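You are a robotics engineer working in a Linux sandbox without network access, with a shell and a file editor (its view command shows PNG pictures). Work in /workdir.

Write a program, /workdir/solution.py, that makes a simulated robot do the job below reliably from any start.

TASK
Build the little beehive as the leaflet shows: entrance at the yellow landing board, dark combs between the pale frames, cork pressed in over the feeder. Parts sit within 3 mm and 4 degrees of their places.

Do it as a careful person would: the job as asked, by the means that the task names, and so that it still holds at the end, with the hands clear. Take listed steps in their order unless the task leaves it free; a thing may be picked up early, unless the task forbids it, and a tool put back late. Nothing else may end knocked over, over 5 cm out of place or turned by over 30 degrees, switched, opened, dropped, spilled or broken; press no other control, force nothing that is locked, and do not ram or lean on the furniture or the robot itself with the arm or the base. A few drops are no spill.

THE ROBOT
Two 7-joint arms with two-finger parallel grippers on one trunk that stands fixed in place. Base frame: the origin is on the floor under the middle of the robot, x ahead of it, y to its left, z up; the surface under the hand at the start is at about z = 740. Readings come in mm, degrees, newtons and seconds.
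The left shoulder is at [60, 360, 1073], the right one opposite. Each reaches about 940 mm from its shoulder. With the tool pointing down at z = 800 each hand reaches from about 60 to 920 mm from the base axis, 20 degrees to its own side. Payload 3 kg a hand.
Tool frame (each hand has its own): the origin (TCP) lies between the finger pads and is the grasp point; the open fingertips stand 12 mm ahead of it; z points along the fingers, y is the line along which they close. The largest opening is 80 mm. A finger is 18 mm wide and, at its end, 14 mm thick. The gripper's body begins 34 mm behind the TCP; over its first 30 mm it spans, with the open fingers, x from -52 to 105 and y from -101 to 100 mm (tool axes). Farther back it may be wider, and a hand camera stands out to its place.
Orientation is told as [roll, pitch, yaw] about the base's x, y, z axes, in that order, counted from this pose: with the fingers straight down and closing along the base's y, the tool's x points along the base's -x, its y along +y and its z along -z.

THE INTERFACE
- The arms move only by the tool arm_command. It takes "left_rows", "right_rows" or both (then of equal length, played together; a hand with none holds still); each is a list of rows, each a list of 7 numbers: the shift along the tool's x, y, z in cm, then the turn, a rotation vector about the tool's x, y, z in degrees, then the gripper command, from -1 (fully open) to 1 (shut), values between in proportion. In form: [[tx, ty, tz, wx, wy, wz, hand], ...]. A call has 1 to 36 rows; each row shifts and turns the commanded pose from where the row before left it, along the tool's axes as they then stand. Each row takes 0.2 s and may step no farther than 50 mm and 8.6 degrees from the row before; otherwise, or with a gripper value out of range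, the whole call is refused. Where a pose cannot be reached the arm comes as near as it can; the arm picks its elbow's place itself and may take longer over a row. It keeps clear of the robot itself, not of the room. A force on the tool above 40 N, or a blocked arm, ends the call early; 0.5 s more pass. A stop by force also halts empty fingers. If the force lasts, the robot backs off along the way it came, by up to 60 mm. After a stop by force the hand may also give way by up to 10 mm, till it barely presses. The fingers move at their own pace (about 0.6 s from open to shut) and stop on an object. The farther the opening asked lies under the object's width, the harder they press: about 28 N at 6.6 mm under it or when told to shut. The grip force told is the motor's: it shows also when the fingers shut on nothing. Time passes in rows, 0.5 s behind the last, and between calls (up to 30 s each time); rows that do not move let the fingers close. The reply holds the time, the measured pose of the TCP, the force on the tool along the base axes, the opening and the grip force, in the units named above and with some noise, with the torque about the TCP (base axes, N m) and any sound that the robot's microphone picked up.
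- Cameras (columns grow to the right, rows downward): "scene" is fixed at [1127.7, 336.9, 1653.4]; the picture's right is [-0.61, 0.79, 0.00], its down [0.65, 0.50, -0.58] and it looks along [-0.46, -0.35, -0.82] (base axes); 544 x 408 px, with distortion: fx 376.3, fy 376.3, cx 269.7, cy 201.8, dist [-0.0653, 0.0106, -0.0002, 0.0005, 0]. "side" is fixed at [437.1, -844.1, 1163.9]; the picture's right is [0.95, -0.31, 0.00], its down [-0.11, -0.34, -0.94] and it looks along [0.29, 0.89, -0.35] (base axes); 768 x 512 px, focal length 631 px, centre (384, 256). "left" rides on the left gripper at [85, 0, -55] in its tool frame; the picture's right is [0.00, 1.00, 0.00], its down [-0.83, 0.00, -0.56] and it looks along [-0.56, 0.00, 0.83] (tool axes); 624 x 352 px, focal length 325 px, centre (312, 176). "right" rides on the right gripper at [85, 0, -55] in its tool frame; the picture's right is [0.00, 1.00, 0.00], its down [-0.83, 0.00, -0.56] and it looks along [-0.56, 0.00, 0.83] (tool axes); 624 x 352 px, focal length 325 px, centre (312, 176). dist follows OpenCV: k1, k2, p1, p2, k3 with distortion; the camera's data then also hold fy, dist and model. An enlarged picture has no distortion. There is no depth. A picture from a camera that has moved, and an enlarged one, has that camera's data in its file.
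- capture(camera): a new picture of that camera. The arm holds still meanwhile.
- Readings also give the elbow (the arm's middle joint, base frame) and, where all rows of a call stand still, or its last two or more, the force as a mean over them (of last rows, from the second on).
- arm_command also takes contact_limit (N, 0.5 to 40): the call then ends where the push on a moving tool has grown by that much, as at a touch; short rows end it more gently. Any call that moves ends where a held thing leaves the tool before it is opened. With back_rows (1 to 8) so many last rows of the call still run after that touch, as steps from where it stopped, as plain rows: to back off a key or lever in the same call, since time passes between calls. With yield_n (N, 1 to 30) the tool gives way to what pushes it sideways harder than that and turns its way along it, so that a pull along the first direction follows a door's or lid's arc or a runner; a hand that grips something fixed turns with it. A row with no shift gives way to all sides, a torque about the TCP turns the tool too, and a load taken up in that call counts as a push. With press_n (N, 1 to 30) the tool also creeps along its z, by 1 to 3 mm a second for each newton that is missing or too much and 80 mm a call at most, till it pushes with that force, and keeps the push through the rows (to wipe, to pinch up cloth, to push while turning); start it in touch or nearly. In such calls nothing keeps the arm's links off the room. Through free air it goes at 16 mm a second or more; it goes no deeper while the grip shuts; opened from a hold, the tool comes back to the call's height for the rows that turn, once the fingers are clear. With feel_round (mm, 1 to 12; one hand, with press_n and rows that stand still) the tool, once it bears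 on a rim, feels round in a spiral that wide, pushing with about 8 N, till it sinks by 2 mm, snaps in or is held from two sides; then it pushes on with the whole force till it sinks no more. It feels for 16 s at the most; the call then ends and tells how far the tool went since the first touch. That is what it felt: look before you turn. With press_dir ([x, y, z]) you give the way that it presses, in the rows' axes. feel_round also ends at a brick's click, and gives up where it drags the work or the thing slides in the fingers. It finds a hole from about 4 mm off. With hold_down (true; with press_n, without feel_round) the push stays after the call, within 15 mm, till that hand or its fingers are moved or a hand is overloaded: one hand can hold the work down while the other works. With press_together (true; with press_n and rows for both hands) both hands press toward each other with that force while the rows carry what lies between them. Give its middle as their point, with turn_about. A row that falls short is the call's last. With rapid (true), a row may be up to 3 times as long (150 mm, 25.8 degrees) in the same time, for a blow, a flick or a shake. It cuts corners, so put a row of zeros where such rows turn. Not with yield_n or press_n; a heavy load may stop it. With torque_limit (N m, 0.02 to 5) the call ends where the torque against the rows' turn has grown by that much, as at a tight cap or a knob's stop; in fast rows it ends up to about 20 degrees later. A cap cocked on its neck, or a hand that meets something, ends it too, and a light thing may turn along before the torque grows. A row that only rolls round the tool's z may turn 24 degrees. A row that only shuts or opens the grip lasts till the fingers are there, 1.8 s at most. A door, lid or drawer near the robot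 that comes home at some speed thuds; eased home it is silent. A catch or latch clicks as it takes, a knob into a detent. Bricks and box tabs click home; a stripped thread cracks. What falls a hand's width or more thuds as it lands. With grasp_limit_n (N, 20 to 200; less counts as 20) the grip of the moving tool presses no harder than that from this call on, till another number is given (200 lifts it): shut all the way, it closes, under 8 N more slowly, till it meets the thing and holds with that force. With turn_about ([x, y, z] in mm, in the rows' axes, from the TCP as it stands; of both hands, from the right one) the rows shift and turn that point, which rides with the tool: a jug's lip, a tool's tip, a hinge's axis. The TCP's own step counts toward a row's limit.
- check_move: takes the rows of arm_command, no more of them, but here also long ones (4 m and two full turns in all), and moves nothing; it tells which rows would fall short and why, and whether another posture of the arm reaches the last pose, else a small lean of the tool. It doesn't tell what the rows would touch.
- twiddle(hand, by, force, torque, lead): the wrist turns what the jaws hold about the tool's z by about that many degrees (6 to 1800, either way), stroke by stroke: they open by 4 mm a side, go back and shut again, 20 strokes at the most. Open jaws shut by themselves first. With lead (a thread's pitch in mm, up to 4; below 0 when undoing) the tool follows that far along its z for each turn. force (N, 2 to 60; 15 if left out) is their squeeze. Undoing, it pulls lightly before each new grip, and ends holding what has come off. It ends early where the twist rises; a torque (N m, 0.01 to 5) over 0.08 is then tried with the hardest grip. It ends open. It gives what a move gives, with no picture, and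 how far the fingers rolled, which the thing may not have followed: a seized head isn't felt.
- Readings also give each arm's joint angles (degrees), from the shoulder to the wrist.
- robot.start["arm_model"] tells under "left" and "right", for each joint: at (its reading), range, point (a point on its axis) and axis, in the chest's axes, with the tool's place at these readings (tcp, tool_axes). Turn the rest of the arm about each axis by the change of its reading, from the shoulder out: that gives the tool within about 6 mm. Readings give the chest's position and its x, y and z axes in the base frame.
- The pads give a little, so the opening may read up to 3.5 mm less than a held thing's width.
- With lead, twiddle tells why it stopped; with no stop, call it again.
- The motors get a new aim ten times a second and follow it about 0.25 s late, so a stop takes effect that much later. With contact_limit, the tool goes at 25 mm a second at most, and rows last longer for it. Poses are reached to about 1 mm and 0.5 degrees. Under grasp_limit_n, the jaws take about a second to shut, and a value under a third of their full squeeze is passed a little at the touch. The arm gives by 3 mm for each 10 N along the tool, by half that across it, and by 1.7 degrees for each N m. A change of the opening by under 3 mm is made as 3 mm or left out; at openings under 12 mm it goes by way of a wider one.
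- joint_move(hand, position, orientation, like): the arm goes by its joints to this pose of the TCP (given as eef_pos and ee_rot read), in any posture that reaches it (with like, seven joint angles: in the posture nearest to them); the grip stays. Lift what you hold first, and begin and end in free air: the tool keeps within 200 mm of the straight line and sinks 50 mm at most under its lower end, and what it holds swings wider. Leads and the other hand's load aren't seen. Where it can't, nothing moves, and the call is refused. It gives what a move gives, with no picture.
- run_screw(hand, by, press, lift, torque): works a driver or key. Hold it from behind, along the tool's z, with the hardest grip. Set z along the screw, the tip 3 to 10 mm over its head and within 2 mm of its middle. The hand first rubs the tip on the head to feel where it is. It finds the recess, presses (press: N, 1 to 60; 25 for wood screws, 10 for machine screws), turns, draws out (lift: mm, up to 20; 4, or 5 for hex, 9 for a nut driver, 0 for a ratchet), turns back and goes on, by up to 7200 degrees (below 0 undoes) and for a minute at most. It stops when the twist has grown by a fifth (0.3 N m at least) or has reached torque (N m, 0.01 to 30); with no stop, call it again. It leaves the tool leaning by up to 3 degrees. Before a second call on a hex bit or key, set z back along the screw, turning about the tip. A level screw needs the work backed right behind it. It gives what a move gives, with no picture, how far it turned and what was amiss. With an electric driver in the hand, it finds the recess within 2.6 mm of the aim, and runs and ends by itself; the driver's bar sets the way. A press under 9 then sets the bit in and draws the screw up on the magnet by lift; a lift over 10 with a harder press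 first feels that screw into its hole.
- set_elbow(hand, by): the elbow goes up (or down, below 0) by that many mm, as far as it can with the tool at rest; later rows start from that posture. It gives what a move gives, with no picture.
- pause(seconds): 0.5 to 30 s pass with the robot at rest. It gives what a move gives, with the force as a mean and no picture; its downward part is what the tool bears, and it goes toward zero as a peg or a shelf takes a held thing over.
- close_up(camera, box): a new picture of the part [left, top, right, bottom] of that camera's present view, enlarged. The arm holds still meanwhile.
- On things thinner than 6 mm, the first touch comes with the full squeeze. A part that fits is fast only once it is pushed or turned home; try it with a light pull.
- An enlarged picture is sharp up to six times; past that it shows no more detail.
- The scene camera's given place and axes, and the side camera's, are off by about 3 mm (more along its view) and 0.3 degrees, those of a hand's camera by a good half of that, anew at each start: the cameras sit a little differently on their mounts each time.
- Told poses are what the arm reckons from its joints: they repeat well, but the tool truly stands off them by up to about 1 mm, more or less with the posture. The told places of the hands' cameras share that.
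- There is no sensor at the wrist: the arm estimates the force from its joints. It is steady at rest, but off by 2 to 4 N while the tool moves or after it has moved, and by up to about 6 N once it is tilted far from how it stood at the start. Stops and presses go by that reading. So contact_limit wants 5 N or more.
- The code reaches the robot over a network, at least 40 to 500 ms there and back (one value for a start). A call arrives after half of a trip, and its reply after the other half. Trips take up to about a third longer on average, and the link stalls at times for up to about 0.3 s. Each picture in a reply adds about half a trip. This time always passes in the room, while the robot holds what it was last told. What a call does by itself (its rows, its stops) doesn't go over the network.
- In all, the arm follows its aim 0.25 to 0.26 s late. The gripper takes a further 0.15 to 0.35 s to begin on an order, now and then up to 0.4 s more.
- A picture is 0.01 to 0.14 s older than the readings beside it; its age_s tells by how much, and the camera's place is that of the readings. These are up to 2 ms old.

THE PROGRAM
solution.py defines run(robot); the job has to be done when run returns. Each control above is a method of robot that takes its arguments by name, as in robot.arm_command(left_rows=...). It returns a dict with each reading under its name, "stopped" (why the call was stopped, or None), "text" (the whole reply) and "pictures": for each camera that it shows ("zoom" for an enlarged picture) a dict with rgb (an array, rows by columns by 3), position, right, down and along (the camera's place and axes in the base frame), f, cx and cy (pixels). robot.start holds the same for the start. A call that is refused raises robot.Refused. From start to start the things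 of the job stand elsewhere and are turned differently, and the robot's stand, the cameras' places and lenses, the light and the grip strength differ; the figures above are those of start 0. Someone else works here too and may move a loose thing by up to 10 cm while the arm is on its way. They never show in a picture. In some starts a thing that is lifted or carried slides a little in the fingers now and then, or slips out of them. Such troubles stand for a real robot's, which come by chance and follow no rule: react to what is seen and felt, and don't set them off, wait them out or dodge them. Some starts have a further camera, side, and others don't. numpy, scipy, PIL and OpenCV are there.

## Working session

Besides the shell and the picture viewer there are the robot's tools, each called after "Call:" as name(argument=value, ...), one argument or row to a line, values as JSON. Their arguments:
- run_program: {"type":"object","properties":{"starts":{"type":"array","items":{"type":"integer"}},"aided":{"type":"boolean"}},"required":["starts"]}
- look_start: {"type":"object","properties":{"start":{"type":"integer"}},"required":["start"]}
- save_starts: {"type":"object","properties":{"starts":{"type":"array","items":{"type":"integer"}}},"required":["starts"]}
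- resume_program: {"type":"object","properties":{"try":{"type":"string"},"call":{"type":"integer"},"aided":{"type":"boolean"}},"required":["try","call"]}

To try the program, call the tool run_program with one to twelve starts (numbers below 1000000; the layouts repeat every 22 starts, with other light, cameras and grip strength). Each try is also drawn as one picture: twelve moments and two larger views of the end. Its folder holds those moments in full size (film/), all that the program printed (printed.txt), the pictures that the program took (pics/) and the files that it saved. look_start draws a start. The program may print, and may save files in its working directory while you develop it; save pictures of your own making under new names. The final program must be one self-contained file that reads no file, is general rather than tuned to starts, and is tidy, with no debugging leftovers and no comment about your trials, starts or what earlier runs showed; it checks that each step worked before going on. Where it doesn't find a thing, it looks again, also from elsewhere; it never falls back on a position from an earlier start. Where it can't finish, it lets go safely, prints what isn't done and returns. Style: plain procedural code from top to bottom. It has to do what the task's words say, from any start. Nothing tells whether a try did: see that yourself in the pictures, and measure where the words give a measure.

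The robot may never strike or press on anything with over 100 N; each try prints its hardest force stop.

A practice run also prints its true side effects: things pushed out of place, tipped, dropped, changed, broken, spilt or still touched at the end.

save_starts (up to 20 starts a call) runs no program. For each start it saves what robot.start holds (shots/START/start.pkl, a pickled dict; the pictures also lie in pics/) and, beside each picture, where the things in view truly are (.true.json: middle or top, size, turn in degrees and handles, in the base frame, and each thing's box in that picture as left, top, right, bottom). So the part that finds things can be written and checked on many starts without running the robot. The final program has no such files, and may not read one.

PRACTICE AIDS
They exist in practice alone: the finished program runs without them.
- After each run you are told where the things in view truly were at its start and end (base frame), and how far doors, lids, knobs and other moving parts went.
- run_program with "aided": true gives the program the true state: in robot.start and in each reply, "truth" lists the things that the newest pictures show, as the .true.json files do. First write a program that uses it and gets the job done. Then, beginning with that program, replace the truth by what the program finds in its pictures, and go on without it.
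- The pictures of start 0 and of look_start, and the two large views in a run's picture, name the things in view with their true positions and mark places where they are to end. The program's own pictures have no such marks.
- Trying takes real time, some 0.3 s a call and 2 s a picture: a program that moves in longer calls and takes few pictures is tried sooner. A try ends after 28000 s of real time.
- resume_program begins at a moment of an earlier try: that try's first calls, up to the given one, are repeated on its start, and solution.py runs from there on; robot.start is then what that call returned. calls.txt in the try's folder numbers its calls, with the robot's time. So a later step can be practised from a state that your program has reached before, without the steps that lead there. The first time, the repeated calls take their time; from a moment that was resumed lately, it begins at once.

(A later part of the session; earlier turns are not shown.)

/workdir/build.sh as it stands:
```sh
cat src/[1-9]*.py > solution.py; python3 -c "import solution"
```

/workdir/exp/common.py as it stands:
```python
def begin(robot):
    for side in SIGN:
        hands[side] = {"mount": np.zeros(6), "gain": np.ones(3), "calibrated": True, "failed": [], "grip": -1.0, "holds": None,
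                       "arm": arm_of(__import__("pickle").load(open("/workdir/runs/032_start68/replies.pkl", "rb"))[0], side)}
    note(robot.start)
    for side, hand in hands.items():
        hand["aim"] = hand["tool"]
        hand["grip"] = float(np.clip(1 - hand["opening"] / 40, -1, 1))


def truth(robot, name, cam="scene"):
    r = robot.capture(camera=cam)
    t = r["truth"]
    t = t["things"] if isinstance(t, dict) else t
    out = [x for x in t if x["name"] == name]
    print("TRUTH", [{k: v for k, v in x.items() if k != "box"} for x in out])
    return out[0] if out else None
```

View /workdir/v/ends047.png

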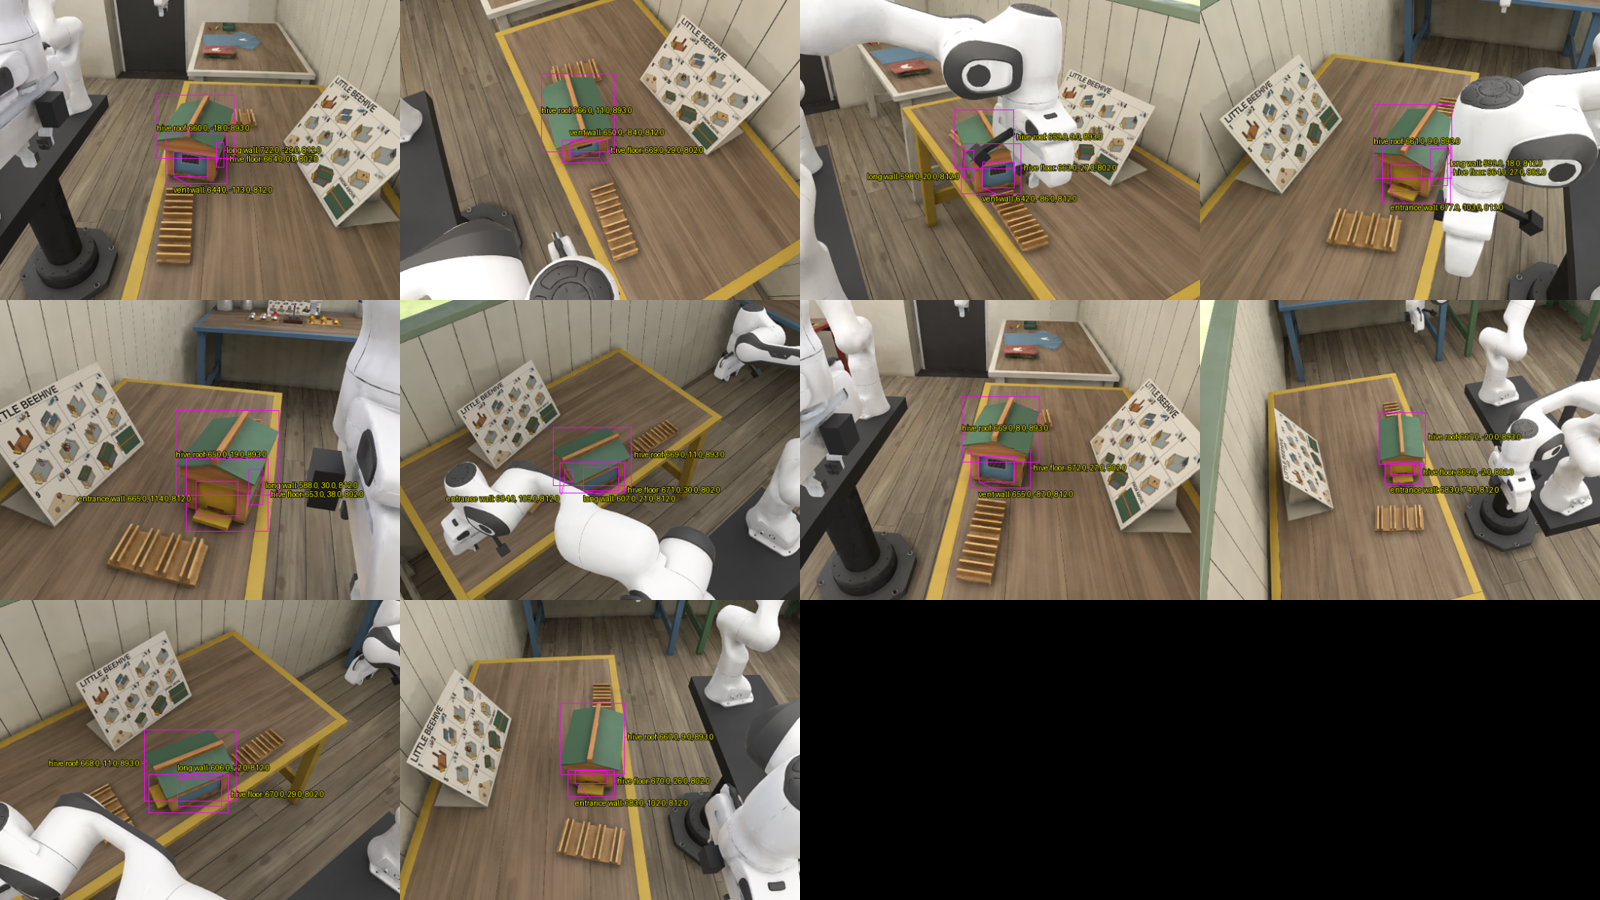

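Call:
run_program(
  starts=[86,87,88,89,90,91,92,93,94,95,96,97],
)

```text
start 86: the program ran to its end; ended at 838 s after 386 calls; force stops 0; side effects: none; picture: runs/048_start86/film.png
truly, at the start (base frame, mm): hive floor middle [863.0, -11.0, 802.0], turned -91.0 degrees; long wall middle [811.0, 290.0, 802.0], turned 95.0 degrees; long wall middle [863.0, 295.0, 802.0], turned 95.0 degrees; entrance wall middle [711.0, 282.0, 802.0], turned -85.0 degrees; vent wall middle [763.0, 286.0, 802.0], turned -85.0 degrees; foundation frame middle [626.0, -378.0, 794.0], turned 0.0 degrees; comb frame middle [627.0, -228.0, 794.0], turned 0.0 degrees; comb frame middle [627.0, -178.0, 794.0], turned 0.0 degrees; foundation frame middle [626.0, -328.0, 794.0], turned 0.0 degrees; frame feeder middle [626.0, -278.0, 794.0], turned 0.0 degrees; inner cover middle [654.0, 12.0, 757.0], turned -82.0 degrees; hive roof middle [807.0, -283.0, 780.0], turned -91.0 degrees; cork middle [627.0, 175.0, 752.0], turned -109.0 degrees; slotted stand middle [626.0, -278.0, 754.0], turned 0.0 degrees; slotted stand middle [789.0, 288.0, 754.0], turned -85.0 degrees
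truly, at the end (base frame, mm): hive floor middle [687.0, 15.0, 802.0], turned -100.0 degrees; long wall middle [621.0, 7.0, 812.0], turned -100.0 degrees; long wall middle [745.0, -15.0, 812.0], turned 80.0 degrees; entrance wall middle [700.0, 91.0, 812.0], turned -10.0 degrees; vent wall middle [666.0, -99.0, 812.0], turned 170.0 degrees; foundation frame middle [694.0, 59.0, 812.0], turned -10.0 degrees; comb frame middle [689.0, 27.0, 812.0], turned -10.0 degrees; comb frame middle [684.0, -4.0, 812.0], turned -10.0 degrees; foundation frame middle [677.0, -35.0, 812.0], turned -11.0 degrees; frame feeder middle [673.0, -67.0, 812.0], turned -10.0 degrees; inner cover middle [683.0, -3.0, 876.0], turned -100.0 degrees; hive roof middle [684.0, -4.0, 893.0], turned -101.0 degrees; cork middle [671.0, -66.0, 873.0], turned -133.0 degrees
The hive is built.

start 87: the program ran to its end; ended at 790 s after 386 calls; force stops 0; side effects: none; picture: runs/048_start87/film.png
truly, at the start (base frame, mm): hive floor middle [881.0, 12.0, 802.0], turned -97.0 degrees; long wall middle [804.0, 336.0, 802.0], turned 90.0 degrees; long wall middle [856.0, 336.0, 802.0], turned 90.0 degrees; entrance wall middle [703.0, 336.0, 802.0], turned -90.0 degrees; vent wall middle [755.0, 336.0, 802.0], turned -90.0 degrees; foundation frame middle [622.0, -364.0, 794.0], turned 1.0 degrees; comb frame middle [619.0, -214.0, 794.0], turned 1.0 degrees; comb frame middle [618.0, -164.0, 794.0], turned 1.0 degrees; foundation frame middle [621.0, -314.0, 794.0], turned 1.0 degrees; frame feeder middle [620.0, -264.0, 794.0], turned 1.0 degrees; inner cover middle [693.0, -6.0, 757.0], turned -88.0 degrees; hive roof middle [860.0, -308.0, 780.0], turned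 -87.0 degrees; cork middle [572.0, 147.0, 752.0], turned -96.0 degrees; slotted stand middle [620.0, -264.0, 754.0], turned 1.0 degrees; slotted stand middle [781.0, 336.0, 754.0], turned -90.0 degrees
truly, at the end (base frame, mm): hive floor middle [690.0, 27.0, 802.0], turned -100.0 degrees; long wall middle [625.0, 18.0, 812.0], turned -100.0 degrees; long wall middle [749.0, -3.0, 812.0], turned 80.0 degrees; entrance wall middle [703.0, 103.0, 812.0], turned -10.0 degrees; vent wall middle [671.0, -87.0, 812.0], turned -10.0 degrees; foundation frame middle [697.0, 71.0, 812.0], turned -9.0 degrees; comb frame middle [687.0, 7.0, 812.0], turned -10.0 degrees; comb frame middle [692.0, 39.0, 812.0], turned -10.0 degrees; foundation frame middle [682.0, -23.0, 812.0], turned -10.0 degrees; frame feeder middle [677.0, -55.0, 812.0], turned -10.0 degrees; inner cover middle [687.0, 8.0, 876.0], turned -100.0 degrees; hive roof middle [687.0, 8.0, 893.0], turned -100.0 degrees; cork middle [676.0, -55.0, 873.0], turned -150.0 degrees
The hive is built.

start 88: the program ran to its end; ended at 779 s after 394 calls; force stops 0; side effects: none; picture: runs/048_start88/film.png
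truly, at the start (base frame, mm): hive floor middle [846.0, 10.0, 802.0], turned -96.0 degrees; long wall middle [729.0, 327.0, 802.0], turned 115.0 degrees; long wall middle [777.0, 349.0, 802.0], turned 115.0 degrees; entrance wall middle [638.0, 285.0, 802.0], turned -65.0 degrees; vent wall middle [685.0, 307.0, 802.0], turned -65.0 degrees; foundation frame middle [616.0, -391.0, 794.0], turned -5.0 degrees; comb frame middle [628.0, -241.0, 794.0], turned -5.0 degrees; comb frame middle [632.0, -191.0, 794.0], turned -5.0 degrees; foundation frame middle [620.0, -341.0, 794.0], turned -5.0 degrees; frame feeder middle [624.0, -291.0, 794.0], turned -5.0 degrees; inner cover middle [644.0, 11.0, 757.0], turned -82.0 degrees; hive roof middle [828.0, -302.0, 780.0], turned -90.0 degrees; cork middle [705.0, 164.0, 752.0], turned -85.0 degrees; slotted stand middle [624.0, -291.0, 754.0], turned -5.0 degrees; slotted stand middle [709.0, 318.0, 754.0], turned -65.0 degrees
truly, at the end (base frame, mm): hive floor middle [649.0, -2.0, 802.0], turned -99.0 degrees; long wall middle [584.0, -12.0, 812.0], turned -99.0 degrees; long wall middle [708.0, -31.0, 812.0], turned 81.0 degrees; entrance wall middle [662.0, 74.0, 812.0], turned -9.0 degrees; vent wall middle [631.0, -116.0, 812.0], turned -9.0 degrees; foundation frame middle [657.0, 42.0, 812.0], turned -9.0 degrees; comb frame middle [647.0, -21.0, 812.0], turned -9.0 degrees; comb frame middle [651.0, 9.0, 812.0], turned -9.0 degrees; foundation frame middle [641.0, -53.0, 812.0], turned -9.0 degrees; frame feeder middle [635.0, -84.0, 812.0], turned -9.0 degrees; inner cover middle [647.0, -21.0, 876.0], turned -99.0 degrees; hive roof middle [645.0, -20.0, 893.0], turned -99.0 degrees; cork middle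 [637.0, -84.0, 873.0], turned -87.0 degrees
The hive is built.

start 89: the program ran to its end; ended at 781 s after 383 calls; force stops 1, the hardest at 40 N; side effects: none; picture: runs/048_start89/film.png
truly, at the start (base frame, mm): hive floor middle [854.0, 30.0, 802.0], turned -106.0 degrees; long wall middle [796.0, 333.0, 802.0], turned 114.0 degrees; long wall middle [844.0, 353.0, 802.0], turned 114.0 degrees; entrance wall middle [704.0, 292.0, 802.0], turned -66.0 degrees; vent wall middle [752.0, 313.0, 802.0], turned -66.0 degrees; foundation frame middle [628.0, -435.0, 794.0], turned -4.0 degrees; comb frame middle [639.0, -285.0, 794.0], turned -4.0 degrees; comb frame middle [642.0, -236.0, 794.0], turned -4.0 degrees; foundation frame middle [632.0, -385.0, 794.0], turned -4.0 degrees; frame feeder middle [635.0, -335.0, 794.0], turned -4.0 degrees; inner cover middle [635.0, -11.0, 757.0], turned -94.0 degrees; hive roof middle [856.0, -269.0, 780.0], turned -93.0 degrees; cork middle [627.0, 196.0, 752.0], turned -92.0 degrees; slotted stand middle [635.0, -335.0, 754.0], turned -4.0 degrees; slotted stand middle [776.0, 324.0, 754.0], turned -66.0 degrees
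truly, at the end (base frame, mm): hive floor middle [669.0, 17.0, 802.0], turned -100.0 degrees; long wall middle [604.0, 9.0, 812.0], turned -100.0 degrees; long wall middle [727.0, -13.0, 812.0], turned 80.0 degrees; entrance wall middle [682.0, 92.0, 812.0], turned -10.0 degrees; vent wall middle [649.0, -97.0, 812.0], turned -10.0 degrees; foundation frame middle [661.0, -34.0, 812.0], turned -9.0 degrees; comb frame middle [667.0, -2.0, 812.0], turned -10.0 degrees; comb frame middle [671.0, 29.0, 812.0], turned -10.0 degrees; foundation frame middle [676.0, 61.0, 812.0], turned -10.0 degrees; frame feeder middle [654.0, -66.0, 812.0], turned -10.0 degrees; inner cover middle [666.0, -2.0, 876.0], turned -100.0 degrees; hive roof middle [666.0, -1.0, 893.0], turned -100.0 degrees; cork middle [655.0, -65.0, 873.0], turned -112.0 degrees
The hive is built.

start 90: the program ran to its end; ended at 858 s after 397 calls; force stops 0; side effects: none; picture: runs/048_start90/film.png
truly, at the start (base frame, mm): hive floor middle [870.0, 30.0, 802.0], turned -109.0 degrees; long wall middle [748.0, 299.0, 802.0], turned 73.0 degrees; long wall middle [797.0, 284.0, 802.0], turned 73.0 degrees; entrance wall middle [652.0, 328.0, 802.0], turned -107.0 degrees; vent wall middle [701.0, 313.0, 802.0], turned -107.0 degrees; foundation frame middle [632.0, -448.0, 794.0], turned -4.0 degrees; comb frame middle [642.0, -299.0, 794.0], turned -4.0 degrees; comb frame middle [646.0, -249.0, 794.0], turned -4.0 degrees; foundation frame middle [636.0, -399.0, 794.0], turned -4.0 degrees; frame feeder middle [639.0, -349.0, 794.0], turned -4.0 degrees; inner cover middle [656.0, -32.0, 757.0], turned -90.0 degrees; hive roof middle [838.0, -296.0, 780.0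], turned -100.0 degrees; cork middle [607.0, 173.0, 752.0], turned -84.0 degrees; slotted stand middle [639.0, -349.0, 754.0], turned -4.0 degrees; slotted stand middle [726.0, 305.0, 754.0], turned -107.0 degrees
truly, at the end (base frame, mm): hive floor middle [669.0, 8.0, 802.0], turned -100.0 degrees; long wall middle [605.0, 0.0, 812.0], turned -100.0 degrees; long wall middle [728.0, -21.0, 812.0], turned 80.0 degrees; entrance wall middle [682.0, 83.0, 812.0], turned -10.0 degrees; vent wall middle [650.0, -106.0, 812.0], turned -10.0 degrees; foundation frame middle [661.0, -42.0, 812.0], turned -10.0 degrees; comb frame middle [671.0, 21.0, 812.0], turned -9.0 degrees; comb frame middle [667.0, -12.0, 812.0], turned -10.0 degrees; foundation frame middle [678.0, 52.0, 812.0], turned -10.0 degrees; frame feeder middle [655.0, -73.0, 812.0], turned -10.0 degrees; inner cover middle [666.0, -11.0, 876.0], turned -100.0 degrees; hive roof middle [666.0, -11.0, 893.0], turned -100.0 degrees; cork middle [655.0, -74.0, 873.0], turned -74.0 degrees
Setback: the comb 2 slipped out of the fingers
The hive is built.

start 91: the program ran to its end; ended at 722 s after 379 calls; force stops 0; side effects: none; picture: runs/048_start91/film.png
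truly, at the start (base frame, mm): hive floor middle [878.0, 11.0, 802.0], turned -95.0 degrees; long wall middle [720.0, 320.0, 802.0], turned 102.0 degrees; long wall middle [771.0, 331.0, 802.0], turned 102.0 degrees; entrance wall middle [622.0, 300.0, 802.0], turned -78.0 degrees; vent wall middle [673.0, 310.0, 802.0], turned -78.0 degrees; foundation frame middle [612.0, -369.0, 794.0], turned -1.0 degrees; comb frame middle [614.0, -219.0, 794.0], turned -1.0 degrees; comb frame middle [614.0, -169.0, 794.0], turned -1.0 degrees; foundation frame middle [613.0, -319.0, 794.0], turned -1.0 degrees; frame feeder middle [613.0, -269.0, 794.0], turned -1.0 degrees; inner cover middle [673.0, 21.0, 757.0], turned -87.0 degrees; hive roof middle [832.0, -304.0, 780.0], turned -109.0 degrees; cork middle [608.0, 184.0, 752.0], turned -84.0 degrees; slotted stand middle [698.0, 316.0, 754.0], turned -78.0 degrees; slotted stand middle [613.0, -269.0, 754.0], turned -1.0 degrees
truly, at the end (base frame, mm): hive floor middle [669.0, 15.0, 802.0], turned -100.0 degrees; long wall middle [604.0, 7.0, 812.0], turned -100.0 degrees; long wall middle [727.0, -15.0, 812.0], turned 80.0 degrees; entrance wall middle [682.0, 92.0, 812.0], turned -10.0 degrees; vent wall middle [649.0, -98.0, 812.0], turned -10.0 degrees; foundation frame middle [677.0, 60.0, 812.0], turned -10.0 degrees; comb frame middle [666.0, -4.0, 812.0], turned -10.0 degrees; comb frame middle [671.0, 27.0, 812.0], turned -10.0 degrees; foundation frame middle [660.0, -35.0, 812.0], turned -10.0 degrees; frame feeder middle [655.0, -67.0, 812.0], turned -10.0 degrees; inner cover middle [666.0, -3.0, 876.0], turned -100.0 degrees; hive roof middle [665.0, -3.0, 893.0], turned -100.0 degrees; cork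 middle [655.0, -66.0, 873.0], turned -87.0 degrees
The hive is built.

start 92: the program ran to its end; ended at 864 s after 235 calls; force stops 0; side effects: none; picture: runs/048_start92/film.png
truly, at the start (base frame, mm): hive floor middle [856.0, 38.0, 802.0], turned -78.0 degrees; long wall middle [808.0, 306.0, 802.0], turned 96.0 degrees; long wall middle [860.0, 312.0, 802.0], turned 96.0 degrees; entrance wall middle [709.0, 296.0, 802.0], turned -84.0 degrees; vent wall middle [760.0, 301.0, 802.0], turned -84.0 degrees; foundation frame middle [624.0, -359.0, 794.0], turned 2.0 degrees; comb frame middle [617.0, -209.0, 794.0], turned 2.0 degrees; comb frame middle [615.0, -159.0, 794.0], turned 2.0 degrees; foundation frame middle [622.0, -309.0, 794.0], turned 2.0 degrees; frame feeder middle [619.0, -259.0, 794.0], turned 2.0 degrees; inner cover middle [638.0, 12.0, 757.0], turned -96.0 degrees; hive roof middle [853.0, -288.0, 780.0], turned -96.0 degrees; cork middle [632.0, 223.0, 752.0], turned -94.0 degrees; slotted stand middle [619.0, -259.0, 754.0], turned 2.0 degrees; slotted stand middle [786.0, 304.0, 754.0], turned -84.0 degrees
truly, at the end (base frame, mm): hive floor middle [753.0, 49.0, 802.0], turned -101.0 degrees; long wall middle [688.0, 42.0, 812.0], turned -101.0 degrees; long wall middle [756.0, 44.0, 768.0], turned -98.0 degrees; entrance wall middle [709.0, 296.0, 802.0], turned -84.0 degrees; vent wall middle [761.0, 301.0, 802.0], turned -84.0 degrees; foundation frame middle [624.0, -359.0, 794.0], turned 2.0 degrees; comb frame middle [617.0, -209.0, 794.0], turned 2.0 degrees; comb frame middle [615.0, -159.0, 794.0], turned 2.0 degrees; foundation frame middle [622.0, -309.0, 794.0], turned 2.0 degrees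; frame feeder middle [619.0, -259.0, 794.0], turned 2.0 degrees; inner cover middle [761.0, 559.0, 757.0], turned -90.0 degrees; hive roof middle [853.0, -288.0, 780.0], turned -96.0 degrees; cork middle [632.0, 223.0, 752.0], turned -94.0 degrees
Setback: the left arm did not get where it was sent
Setback: the long wall 1 slipped out of the fingers
Stopped: the long wall 1 lies where it cannot be taken
Not fitted: long wall 1, entrance wall, vent wall, feeder, comb 1, comb 2, pale frame 1, pale frame 2, cover, cork, roof

start 93: the program ran to its end; ended at 805 s after 413 calls; force stops 0; side effects: none; picture: runs/048_start93/film.png
truly, at the start (base frame, mm): hive floor middle [850.0, 54.0, 802.0], turned -89.0 degrees; long wall middle [693.0, 292.0, 802.0], turned 89.0 degrees; long wall middle [745.0, 291.0, 802.0], turned 89.0 degrees; entrance wall middle [593.0, 294.0, 802.0], turned -91.0 degrees; vent wall middle [645.0, 293.0, 802.0], turned -91.0 degrees; foundation frame middle [620.0, -424.0, 794.0], turned 0.0 degrees; comb frame middle [620.0, -274.0, 794.0], turned 0.0 degrees; comb frame middle [620.0, -224.0, 794.0], turned 0.0 degrees; foundation frame middle [620.0, -374.0, 794.0], turned 0.0 degrees; frame feeder middle [620.0, -324.0, 794.0], turned 0.0 degrees; inner cover middle [658.0, -9.0, 757.0], turned -87.0 degrees; hive roof middle [827.0, -288.0, 780.0], turned -85.0 degrees; cork middle [633.0, 195.0, 752.0], turned -72.0 degrees; slotted stand middle [671.0, 293.0, 754.0], turned -91.0 degrees; slotted stand middle [620.0, -324.0, 754.0], turned 0.0 degrees
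truly, at the end (base frame, mm): hive floor middle [670.0, 8.0, 802.0], turned -100.0 degrees; long wall middle [605.0, -1.0, 812.0], turned -100.0 degrees; long wall middle [728.0, -22.0, 812.0], turned 81.0 degrees; entrance wall middle [683.0, 84.0, 812.0], turned -10.0 degrees; vent wall middle [651.0, -106.0, 812.0], turned -10.0 degrees; foundation frame middle [678.0, 52.0, 812.0], turned -9.0 degrees; comb frame middle [672.0, 19.0, 812.0], turned -10.0 degrees; comb frame middle [667.0, -11.0, 812.0], turned -9.0 degrees; foundation frame middle [662.0, -42.0, 812.0], turned -9.0 degrees; frame feeder middle [656.0, -75.0, 812.0], turned -10.0 degrees; inner cover middle [667.0, -12.0, 876.0], turned -99.0 degrees; hive roof middle [667.0, -12.0, 893.0], turned -100.0 degrees; cork middle [657.0, -75.0, 873.0], turned -89.0 degrees
Setback: there is no way to the cover
The hive is built.

start 94: the program ran to its end; ended at 997 s after 456 calls; force stops 0; side effects: none; picture: runs/048_start94/film.png
truly, at the start (base frame, mm): hive floor middle [872.0, -4.0, 802.0], turned -79.0 degrees; long wall middle [815.0, 264.0, 802.0], turned 120.0 degrees; long wall middle [860.0, 290.0, 802.0], turned 120.0 degrees; entrance wall middle [728.0, 214.0, 802.0], turned -60.0 degrees; vent wall middle [773.0, 240.0, 802.0], turned -60.0 degrees; foundation frame middle [639.0, -346.0, 794.0], turned -2.0 degrees; comb frame middle [644.0, -196.0, 794.0], turned -2.0 degrees; comb frame middle [646.0, -146.0, 794.0], turned -2.0 degrees; foundation frame middle [640.0, -296.0, 794.0], turned -2.0 degrees; frame feeder middle [642.0, -246.0, 794.0], turned -2.0 degrees; inner cover middle [668.0, 15.0, 757.0], turned -90.0 degrees; hive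 roof middle [863.0, -289.0, 780.0], turned -94.0 degrees; cork middle [573.0, 167.0, 752.0], turned -115.0 degrees; slotted stand middle [642.0, -246.0, 754.0], turned -2.0 degrees; slotted stand middle [795.0, 253.0, 754.0], turned -60.0 degrees
truly, at the end (base frame, mm): hive floor middle [692.0, 17.0, 802.0], turned -100.0 degrees; long wall middle [627.0, 9.0, 812.0], turned -100.0 degrees; long wall middle [750.0, -12.0, 812.0], turned 80.0 degrees; entrance wall middle [705.0, 93.0, 812.0], turned -10.0 degrees; vent wall middle [672.0, -96.0, 812.0], turned -10.0 degrees; foundation frame middle [684.0, -33.0, 812.0], turned -10.0 degrees; comb frame middle [693.0, 29.0, 812.0], turned -10.0 degrees; comb frame middle [688.0, -1.0, 812.0], turned -10.0 degrees; foundation frame middle [700.0, 62.0, 812.0], turned -10.0 degrees; frame feeder middle [678.0, -65.0, 812.0], turned -9.0 degrees; inner cover middle [688.0, -2.0, 876.0], turned -99.0 degrees; hive roof middle [688.0, -1.0, 893.0], turned -100.0 degrees; cork middle [678.0, -65.0, 873.0], turned -117.0 degrees
Setback: the entrance wall slipped out of the fingers
Setback: there is no way to the cover
Setback: the roof slipped out of the fingers
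The hive is built.

start 95: the program ran to its end; ended at 944 s after 437 calls; force stops 0; side effects: none; picture: runs/048_start95/film.png
truly, at the start (base frame, mm): hive floor middle [878.0, 16.0, 802.0], turned -96.0 degrees; long wall middle [781.0, 331.0, 802.0], turned 126.0 degrees; long wall middle [823.0, 362.0, 802.0], turned 126.0 degrees; entrance wall middle [700.0, 272.0, 802.0], turned -54.0 degrees; vent wall middle [742.0, 303.0, 802.0], turned -54.0 degrees; foundation frame middle [608.0, -413.0, 794.0], turned -3.0 degrees; comb frame middle [615.0, -263.0, 794.0], turned -3.0 degrees; comb frame middle [618.0, -213.0, 794.0], turned -3.0 degrees; foundation frame middle [610.0, -363.0, 794.0], turned -3.0 degrees; frame feeder middle [613.0, -313.0, 794.0], turned -3.0 degrees; inner cover middle [696.0, 5.0, 757.0], turned -90.0 degrees; hive roof middle [841.0, -308.0, 780.0], turned -106.0 degrees; cork middle [612.0, 175.0, 752.0], turned -101.0 degrees; slotted stand middle [613.0, -313.0, 754.0], turned -3.0 degrees; slotted stand middle [763.0, 318.0, 754.0], turned -54.0 degrees
truly, at the end (base frame, mm): hive floor middle [670.0, -3.0, 802.0], turned -101.0 degrees; long wall middle [604.0, -10.0, 812.0], turned -101.0 degrees; long wall middle [727.0, -34.0, 812.0], turned 79.0 degrees; entrance wall middle [684.0, 72.0, 812.0], turned -11.0 degrees; vent wall middle [648.0, -116.0, 812.0], turned -11.0 degrees; foundation frame middle [677.0, 41.0, 812.0], turned -11.0 degrees; comb frame middle [666.0, -23.0, 812.0], turned -11.0 degrees; comb frame middle [671.0, 9.0, 812.0], turned 169.0 degrees; foundation frame middle [659.0, -54.0, 812.0], turned -11.0 degrees; frame feeder middle [654.0, -86.0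, 812.0], turned -11.0 degrees; inner cover middle [667.0, -22.0, 876.0], turned -101.0 degrees; hive roof middle [666.0, -22.0, 893.0], turned -101.0 degrees; cork middle [655.0, -85.0, 873.0], turned -112.0 degrees
Setback: the comb 2 slipped out of the fingers
Setback: the comb 2 slipped out of the fingers
Setback: the pale frame 2 did not go between the walls
The hive is built.

start 96: the program ran to its end; ended at 799 s after 390 calls; force stops 0; side effects: none; picture: runs/048_start96/film.png
truly, at the start (base frame, mm): hive floor middle [852.0, -2.0, 802.0], turned -107.0 degrees; long wall middle [810.0, 332.0, 802.0], turned 119.0 degrees; long wall middle [856.0, 358.0, 802.0], turned 119.0 degrees; entrance wall middle [723.0, 283.0, 802.0], turned -61.0 degrees; vent wall middle [768.0, 309.0, 802.0], turned -61.0 degrees; foundation frame middle [621.0, -425.0, 794.0], turned -2.0 degrees; comb frame middle [626.0, -275.0, 794.0], turned -2.0 degrees; comb frame middle [627.0, -225.0, 794.0], turned -2.0 degrees; foundation frame middle [623.0, -375.0, 794.0], turned -2.0 degrees; frame feeder middle [624.0, -325.0, 794.0], turned -2.0 degrees; inner cover middle [637.0, 26.0, 757.0], turned -91.0 degrees; hive roof middle [844.0, -294.0, 780.0], turned -88.0 degrees; cork middle [591.0, 227.0, 752.0], turned -106.0 degrees; slotted stand middle [624.0, -325.0, 754.0], turned -2.0 degrees; slotted stand middle [791.0, 321.0, 754.0], turned -61.0 degrees
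truly, at the end (base frame, mm): hive floor middle [663.0, 30.0, 802.0], turned -100.0 degrees; long wall middle [598.0, 21.0, 812.0], turned -100.0 degrees; long wall middle [721.0, -1.0, 812.0], turned 80.0 degrees; entrance wall middle [676.0, 105.0, 812.0], turned -10.0 degrees; vent wall middle [643.0, -84.0, 812.0], turned -10.0 degrees; foundation frame middle [670.0, 73.0, 812.0], turned 170.0 degrees; comb frame middle [664.0, 41.0, 812.0], turned -10.0 degrees; comb frame middle [660.0, 10.0, 812.0], turned -10.0 degrees; foundation frame middle [653.0, -21.0, 812.0], turned -11.0 degrees; frame feeder middle [648.0, -53.0, 812.0], turned -10.0 degrees; inner cover middle [660.0, 11.0, 876.0], turned -100.0 degrees; hive roof middle [659.0, 11.0, 893.0], turned -100.0 degrees; cork middle [649.0, -52.0, 873.0], turned -131.0 degrees
The hive is built.

start 97: the program ran to its end; ended at 795 s after 410 calls; force stops 0; side effects: none; picture: runs/048_start97/film.png
truly, at the start (base frame, mm): hive floor middle [857.0, -12.0, 802.0], turned -88.0 degrees; long wall middle [768.0, 295.0, 802.0], turned 90.0 degrees; long wall middle [820.0, 294.0, 802.0], turned 90.0 degrees; entrance wall middle [668.0, 296.0, 802.0], turned -90.0 degrees; vent wall middle [720.0, 295.0, 802.0], turned -90.0 degrees; foundation frame middle [622.0, -418.0, 794.0], turned -4.0 degrees; comb frame middle [631.0, -268.0, 794.0], turned -4.0 degrees; comb frame middle [635.0, -218.0, 794.0], turned -4.0 degrees; foundation frame middle [625.0, -368.0, 794.0], turned -4.0 degrees; frame feeder middle [628.0, -318.0, 794.0], turned -4.0 degrees; inner cover middle [645.0, -41.0, 757.0], turned -85.0 degrees; hive roof middle [821.0, -302.0, 780.0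], turned -92.0 degrees; cork middle [603.0, 128.0, 752.0], turned -111.0 degrees; slotted stand middle [628.0, -318.0, 754.0], turned -4.0 degrees; slotted stand middle [746.0, 295.0, 754.0], turned -90.0 degrees
truly, at the end (base frame, mm): hive floor middle [672.0, -9.0, 802.0], turned -100.0 degrees; long wall middle [607.0, -16.0, 812.0], turned -100.0 degrees; long wall middle [731.0, -38.0, 812.0], turned 80.0 degrees; entrance wall middle [685.0, 66.0, 812.0], turned -10.0 degrees; vent wall middle [652.0, -123.0, 812.0], turned -10.0 degrees; foundation frame middle [680.0, 35.0, 812.0], turned -10.0 degrees; comb frame middle [670.0, -27.0, 812.0], turned -10.0 degrees; comb frame middle [675.0, 3.0, 812.0], turned -10.0 degrees; foundation frame middle [664.0, -60.0, 812.0], turned -10.0 degrees; frame feeder middle [658.0, -90.0, 812.0], turned -10.0 degrees; inner cover middle [669.0, -28.0, 876.0], turned -100.0 degrees; hive roof middle [668.0, -28.0, 893.0], turned -100.0 degrees; cork middle [658.0, -91.0, 873.0], turned -109.0 degrees
Setback: the pale frame 2 slipped out of the fingers
The hive is built.
```

```bash
cd /workdir; ls runs/048_start92/pics | grep png | tr '\n' ' '; cat tile.py; cat mkexp.sh again.sh
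```

```text
000_left.png 000_right.png 000_scene.png 000_side.png 004_right.png 006_right.png 010_left.png 013_left.png 016_left.png 019_left.png 022_left.png 025_left.png 028_left.png 030_left.png 045_left.png 047_left.png 057_left.png 059_left.png 062_left.png 064_left.png 068_right.png 071_right.png 073_right.png 076_right.png 079_left.png 082_left.png 089_left.png 090_zoom.png 092_left.png 093_zoom.png 102_left.png 103_zoom.png 109_left.png 110_zoom.png 112_left.png 114_left.png 131_left.png 134_left.png 136_left.png 163_left.png 165_left.png 168_left.png 170_zoom.png 173_zoom.png 175_zoom.png 201_left.png 204_left.png 206_left.png 208_zoom.png 211_zoom.png 213_zoom.png 239_left.png 241_left.png 243_left.png 246_left.png 248_left.png 250_left.png 252_left.png 255_left.png 257_left.png 259_left.png 261_left.png 264_left.png 266_left.png 268_left.png 270_left.png 273_zoom.png 275_zoom.png 277_zoom.png import sys,cv2,numpy as np,glob
# tile.py RUN out cols scale id...
run,out,cols,scale=sys.argv[1],sys.argv[2],int(sys.argv[3]),float(sys.argv[4])
ims=[]
for i in sys.argv[5:]:
    f=sorted(glob.glob(f'runs/{run}/pics/{int(i):03d}_*.png'))[0]
    im=cv2.imread(f); im=cv2.resize(im,(int(624*scale),int(352*scale)),interpolation=cv2.INTER_CUBIC)
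    cv2.putText(im,f.split('/')[-1][:-4],(5,16),0,0.5,(0,0,255),1); ims.append(im)
while len(ims)%cols: ims.append(np.zeros_like(ims[0]))
cv2.imwrite(f'v/{out}.png',np.vstack([np.hstack(ims[k:k+cols]) for k in range(0,len(ims),cols)]))
#!/bin/sh
cat src/[1-9]*.py exp/common.py exp/$1.py > solution.py
#!/bin/sh
# again.sh RUN CALL [all] : goes on from the snapshot at that call
cat > exp/again.py <<F
def _run(robot):
    import pickle
    sn = pickle.load(open("/workdir/runs/$1/snaps.pkl", "rb"))
    snap = [x for (tag, c), x in sn.items() if c == $2][-1][-1]
    for k in ("places", "built", "waited", "hands", "astray"):
        globals()[k].update(snap[k])
    note(robot.start)
    CALLS[0] = $2
    try:
        for step in steps():
            if step[2] not in built:
                attempt(robot, *step)
                if not "$3":
                    break
        print("DONE")
    except GiveUp as e:
        print("Stopped:", e)
F
sh mkexp.sh again
```

View /workdir/runs/048_start92/film.png

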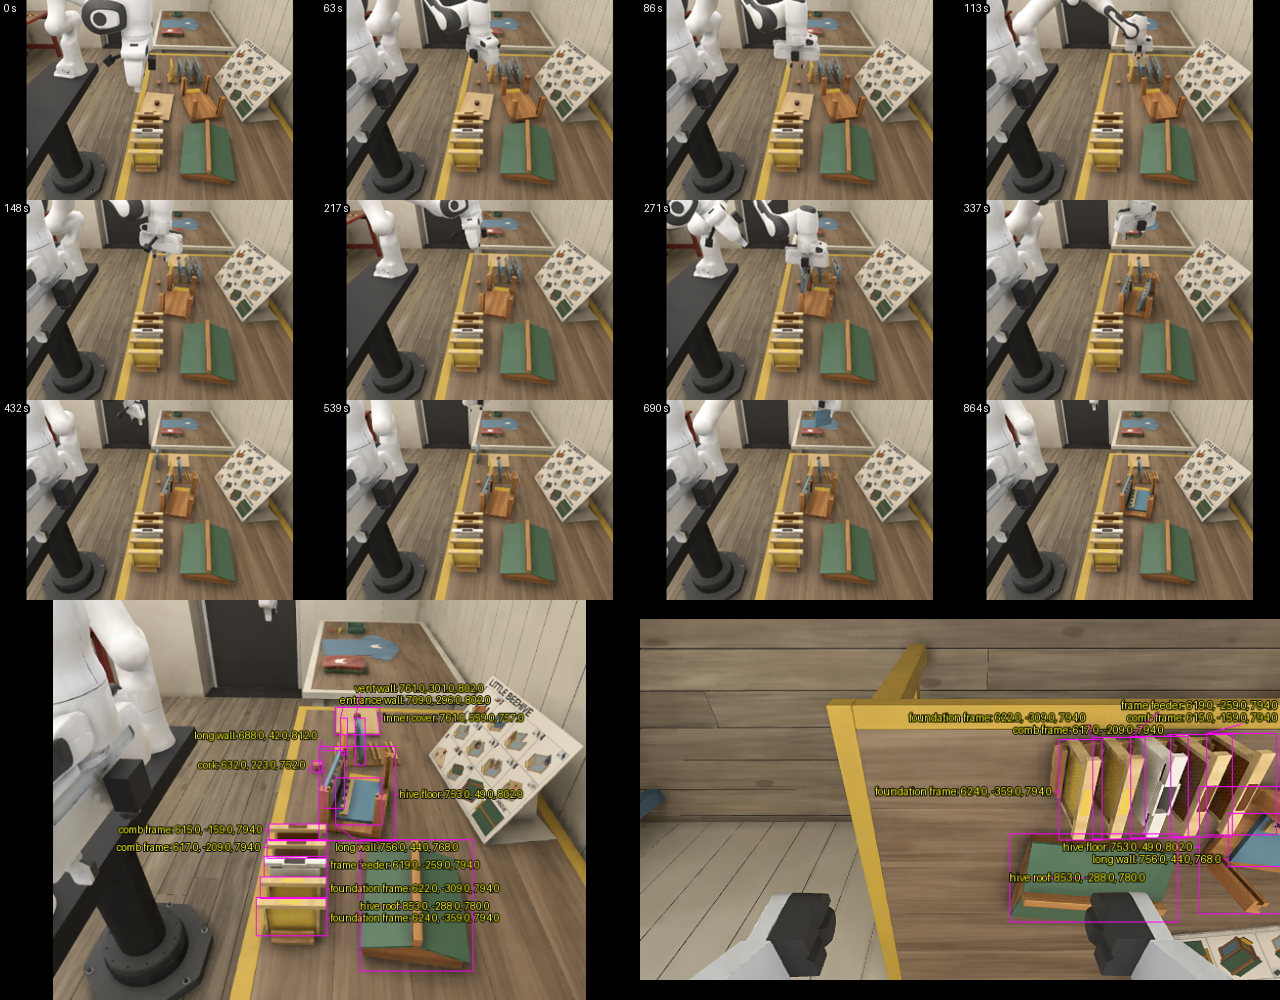

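```bash
cd /workdir && sh build.sh && python3 tile.py 048_start92 t 4 0.62 45 47 57 59 62 64 68 76 102 103 109 110 112 114 131 134
```

```text
(no output)
```

View /workdir/v/t.png

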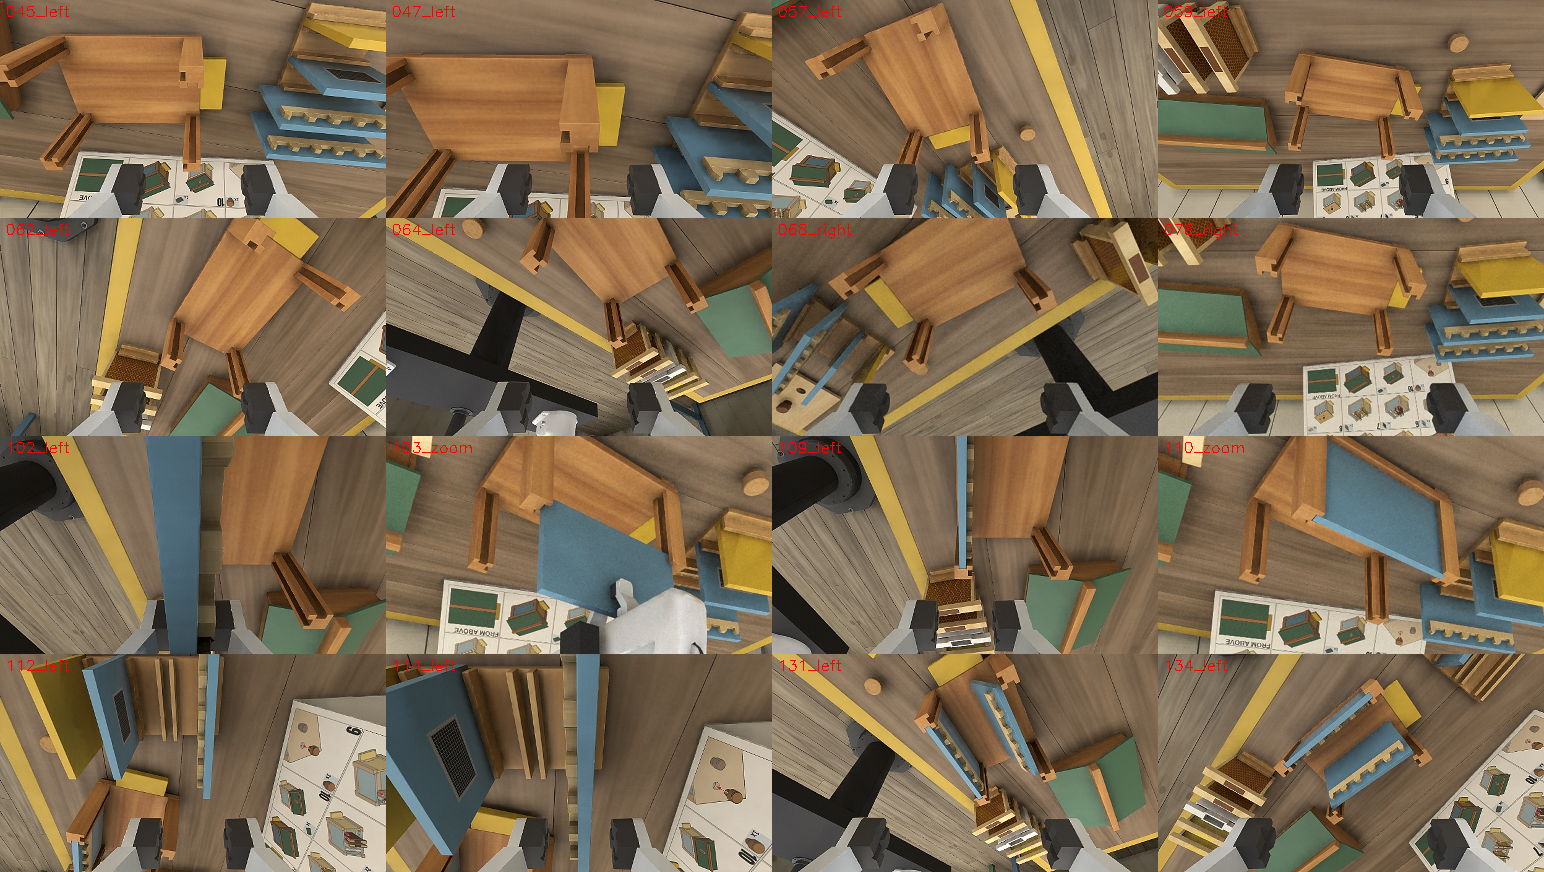

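Call:
run_program(
  starts=[92,89,93,94],
  aided=true,
)

```text
start 92: the program ran to its end; ended at 1039 s after 423 calls; force stops 0; side effects: none; picture: runs/049_start92/film.png
truly, at the start (base frame, mm): hive floor middle [856.0, 38.0, 802.0], turned -78.0 degrees; long wall middle [808.0, 306.0, 802.0], turned 96.0 degrees; long wall middle [860.0, 312.0, 802.0], turned 96.0 degrees; entrance wall middle [709.0, 296.0, 802.0], turned -84.0 degrees; vent wall middle [760.0, 301.0, 802.0], turned -84.0 degrees; foundation frame middle [624.0, -359.0, 794.0], turned 2.0 degrees; comb frame middle [617.0, -209.0, 794.0], turned 2.0 degrees; comb frame middle [615.0, -159.0, 794.0], turned 2.0 degrees; foundation frame middle [622.0, -309.0, 794.0], turned 2.0 degrees; frame feeder middle [619.0, -259.0, 794.0], turned 2.0 degrees; inner cover middle [638.0, 12.0, 757.0], turned -96.0 degrees; hive roof middle [853.0, -288.0, 780.0], turned -96.0 degrees; cork middle [632.0, 223.0, 752.0], turned -94.0 degrees; slotted stand middle [619.0, -259.0, 754.0], turned 2.0 degrees; slotted stand middle [786.0, 304.0, 754.0], turned -84.0 degrees
truly, at the end (base frame, mm): hive floor middle [671.0, 40.0, 802.0], turned -100.0 degrees; long wall middle [605.0, 32.0, 812.0], turned -100.0 degrees; long wall middle [729.0, 10.0, 812.0], turned 80.0 degrees; entrance wall middle [685.0, 116.0, 812.0], turned -10.0 degrees; vent wall middle [650.0, -74.0, 812.0], turned -10.0 degrees; foundation frame middle [678.0, 84.0, 812.0], turned 170.0 degrees; comb frame middle [667.0, 21.0, 812.0], turned -10.0 degrees; comb frame middle [672.0, 52.0, 812.0], turned -10.0 degrees; foundation frame middle [662.0, -11.0, 812.0], turned -10.0 degrees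; frame feeder middle [656.0, -42.0, 812.0], turned -10.0 degrees; inner cover middle [667.0, 22.0, 876.0], turned -100.0 degrees; hive roof middle [667.0, 21.0, 893.0], turned -101.0 degrees; cork middle [655.0, -41.0, 873.0], turned -117.0 degrees
3   -0.2    0.1] err [-1.3 -0.8  1.3 -0.3 -0.2 -0.1] F [-0.1 -1.1 -0.7] w 27.8 
The hive is built.

start 89: the program ran to its end; ended at 831 s after 399 calls; force stops 0; side effects: none; picture: runs/049_start89/film.png
truly, at the start (base frame, mm): hive floor middle [854.0, 30.0, 802.0], turned -106.0 degrees; long wall middle [796.0, 333.0, 802.0], turned 114.0 degrees; long wall middle [844.0, 353.0, 802.0], turned 114.0 degrees; entrance wall middle [704.0, 292.0, 802.0], turned -66.0 degrees; vent wall middle [752.0, 313.0, 802.0], turned -66.0 degrees; foundation frame middle [628.0, -435.0, 794.0], turned -4.0 degrees; comb frame middle [639.0, -285.0, 794.0], turned -4.0 degrees; comb frame middle [642.0, -236.0, 794.0], turned -4.0 degrees; foundation frame middle [632.0, -385.0, 794.0], turned -4.0 degrees; frame feeder middle [635.0, -335.0, 794.0], turned -4.0 degrees; inner cover middle [635.0, -11.0, 757.0], turned -94.0 degrees; hive roof middle [856.0, -269.0, 780.0], turned -93.0 degrees; cork middle [627.0, 196.0, 752.0], turned -92.0 degrees; slotted stand middle [635.0, -335.0, 754.0], turned -4.0 degrees; slotted stand middle [776.0, 324.0, 754.0], turned -66.0 degrees
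truly, at the end (base frame, mm): hive floor middle [669.0, 16.0, 802.0], turned -100.0 degrees; long wall middle [604.0, 8.0, 812.0], turned -100.0 degrees; long wall middle [727.0, -14.0, 812.0], turned 80.0 degrees; entrance wall middle [682.0, 93.0, 812.0], turned -10.0 degrees; vent wall middle [649.0, -97.0, 812.0], turned -10.0 degrees; foundation frame middle [660.0, -34.0, 812.0], turned -10.0 degrees; comb frame middle [666.0, -2.0, 812.0], turned -10.0 degrees; comb frame middle [671.0, 28.0, 812.0], turned -10.0 degrees; foundation frame middle [676.0, 60.0, 812.0], turned -10.0 degrees; frame feeder middle [654.0, -66.0, 812.0], turned -10.0 degrees; inner cover middle [666.0, -3.0, 876.0], turned -100.0 degrees; hive roof middle [666.0, -2.0, 893.0], turned -100.0 degrees; cork middle [655.0, -66.0, 873.0], turned -113.0 degrees
2   -0.2   -0.3] err [ 2.2  0.3  1.9 -0.2 -0.2  0.3] F [-2.   1.5  1.9] w 27.9 
The hive is built.

start 93: the program ran to its end; ended at 825 s after 410 calls; force stops 0; side effects: none; picture: runs/049_start93/film.png
truly, at the start (base frame, mm): hive floor middle [850.0, 54.0, 802.0], turned -89.0 degrees; long wall middle [693.0, 292.0, 802.0], turned 89.0 degrees; long wall middle [745.0, 291.0, 802.0], turned 89.0 degrees; entrance wall middle [593.0, 294.0, 802.0], turned -91.0 degrees; vent wall middle [645.0, 293.0, 802.0], turned -91.0 degrees; foundation frame middle [620.0, -424.0, 794.0], turned 0.0 degrees; comb frame middle [620.0, -274.0, 794.0], turned 0.0 degrees; comb frame middle [620.0, -224.0, 794.0], turned 0.0 degrees; foundation frame middle [620.0, -374.0, 794.0], turned 0.0 degrees; frame feeder middle [620.0, -324.0, 794.0], turned 0.0 degrees; inner cover middle [658.0, -9.0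, 757.0], turned -87.0 degrees; hive roof middle [827.0, -288.0, 780.0], turned -85.0 degrees; cork middle [633.0, 195.0, 752.0], turned -72.0 degrees; slotted stand middle [671.0, 293.0, 754.0], turned -91.0 degrees; slotted stand middle [620.0, -324.0, 754.0], turned 0.0 degrees
truly, at the end (base frame, mm): hive floor middle [669.0, 8.0, 802.0], turned -99.0 degrees; long wall middle [604.0, -1.0, 812.0], turned -99.0 degrees; long wall middle [727.0, -22.0, 812.0], turned 81.0 degrees; entrance wall middle [681.0, 83.0, 812.0], turned -9.0 degrees; vent wall middle [650.0, -106.0, 812.0], turned -9.0 degrees; foundation frame middle [676.0, 52.0, 812.0], turned -10.0 degrees; comb frame middle [670.0, 19.0, 812.0], turned -9.0 degrees; comb frame middle [665.0, -11.0, 812.0], turned -9.0 degrees; foundation frame middle [660.0, -43.0, 812.0], turned -9.0 degrees; frame feeder middle [654.0, -75.0, 812.0], turned -9.0 degrees; inner cover middle [666.0, -11.0, 876.0], turned -99.0 degrees; hive roof middle [665.0, -12.0, 893.0], turned -100.0 degrees; cork middle [656.0, -75.0, 873.0], turned -105.0 degrees
9.7   -0.2    0.2   -0.1] err [1.  0.7 0.3 0.2 0.2 0.1] F [0.5 0.1 0. ] w 27.9 
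The hive is built.

start 94: the program ran to its end; ended at 1067 s after 470 calls; force stops 0; side effects: none; picture: runs/049_start94/film.png
truly, at the start (base frame, mm): hive floor middle [872.0, -4.0, 802.0], turned -79.0 degrees; long wall middle [815.0, 264.0, 802.0], turned 120.0 degrees; long wall middle [860.0, 290.0, 802.0], turned 120.0 degrees; entrance wall middle [728.0, 214.0, 802.0], turned -60.0 degrees; vent wall middle [773.0, 240.0, 802.0], turned -60.0 degrees; foundation frame middle [639.0, -346.0, 794.0], turned -2.0 degrees; comb frame middle [644.0, -196.0, 794.0], turned -2.0 degrees; comb frame middle [646.0, -146.0, 794.0], turned -2.0 degrees; foundation frame middle [640.0, -296.0, 794.0], turned -2.0 degrees; frame feeder middle [642.0, -246.0, 794.0], turned -2.0 degrees; inner cover middle [668.0, 15.0, 757.0], turned -90.0 degrees; hive roof middle [863.0, -289.0, 780.0], turned -94.0 degrees; cork middle [573.0, 167.0, 752.0], turned -115.0 degrees; slotted stand middle [642.0, -246.0, 754.0], turned -2.0 degrees; slotted stand middle [795.0, 253.0, 754.0], turned -60.0 degrees
truly, at the end (base frame, mm): hive floor middle [686.0, 17.0, 802.0], turned -100.0 degrees; long wall middle [621.0, 9.0, 812.0], turned -100.0 degrees; long wall middle [744.0, -13.0, 812.0], turned 80.0 degrees; entrance wall middle [699.0, 93.0, 812.0], turned -10.0 degrees; vent wall middle [667.0, -96.0, 812.0], turned -10.0 degrees; foundation frame middle [677.0, -33.0, 812.0], turned -10.0 degrees; comb frame middle [688.0, 29.0, 812.0], turned -10.0 degrees; comb frame middle [683.0, -2.0, 812.0], turned -10.0 degrees; foundation frame middle [694.0, 61.0, 812.0], turned -10.0 degrees; frame feeder middle [671.0, -66.0,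 812.0], turned -10.0 degrees; inner cover middle [683.0, -2.0, 876.0], turned -100.0 degrees; hive roof middle [683.0, -2.0, 893.0], turned -100.0 degrees; cork middle [672.0, -65.0, 873.0], turned -141.0 degrees
    -0.1    0. ] err [-0.5 -0.1  0.5  0.  -0.1  0. ] F [ 0.9  1.5 -0.2] w 27.8 
The hive is built.
```

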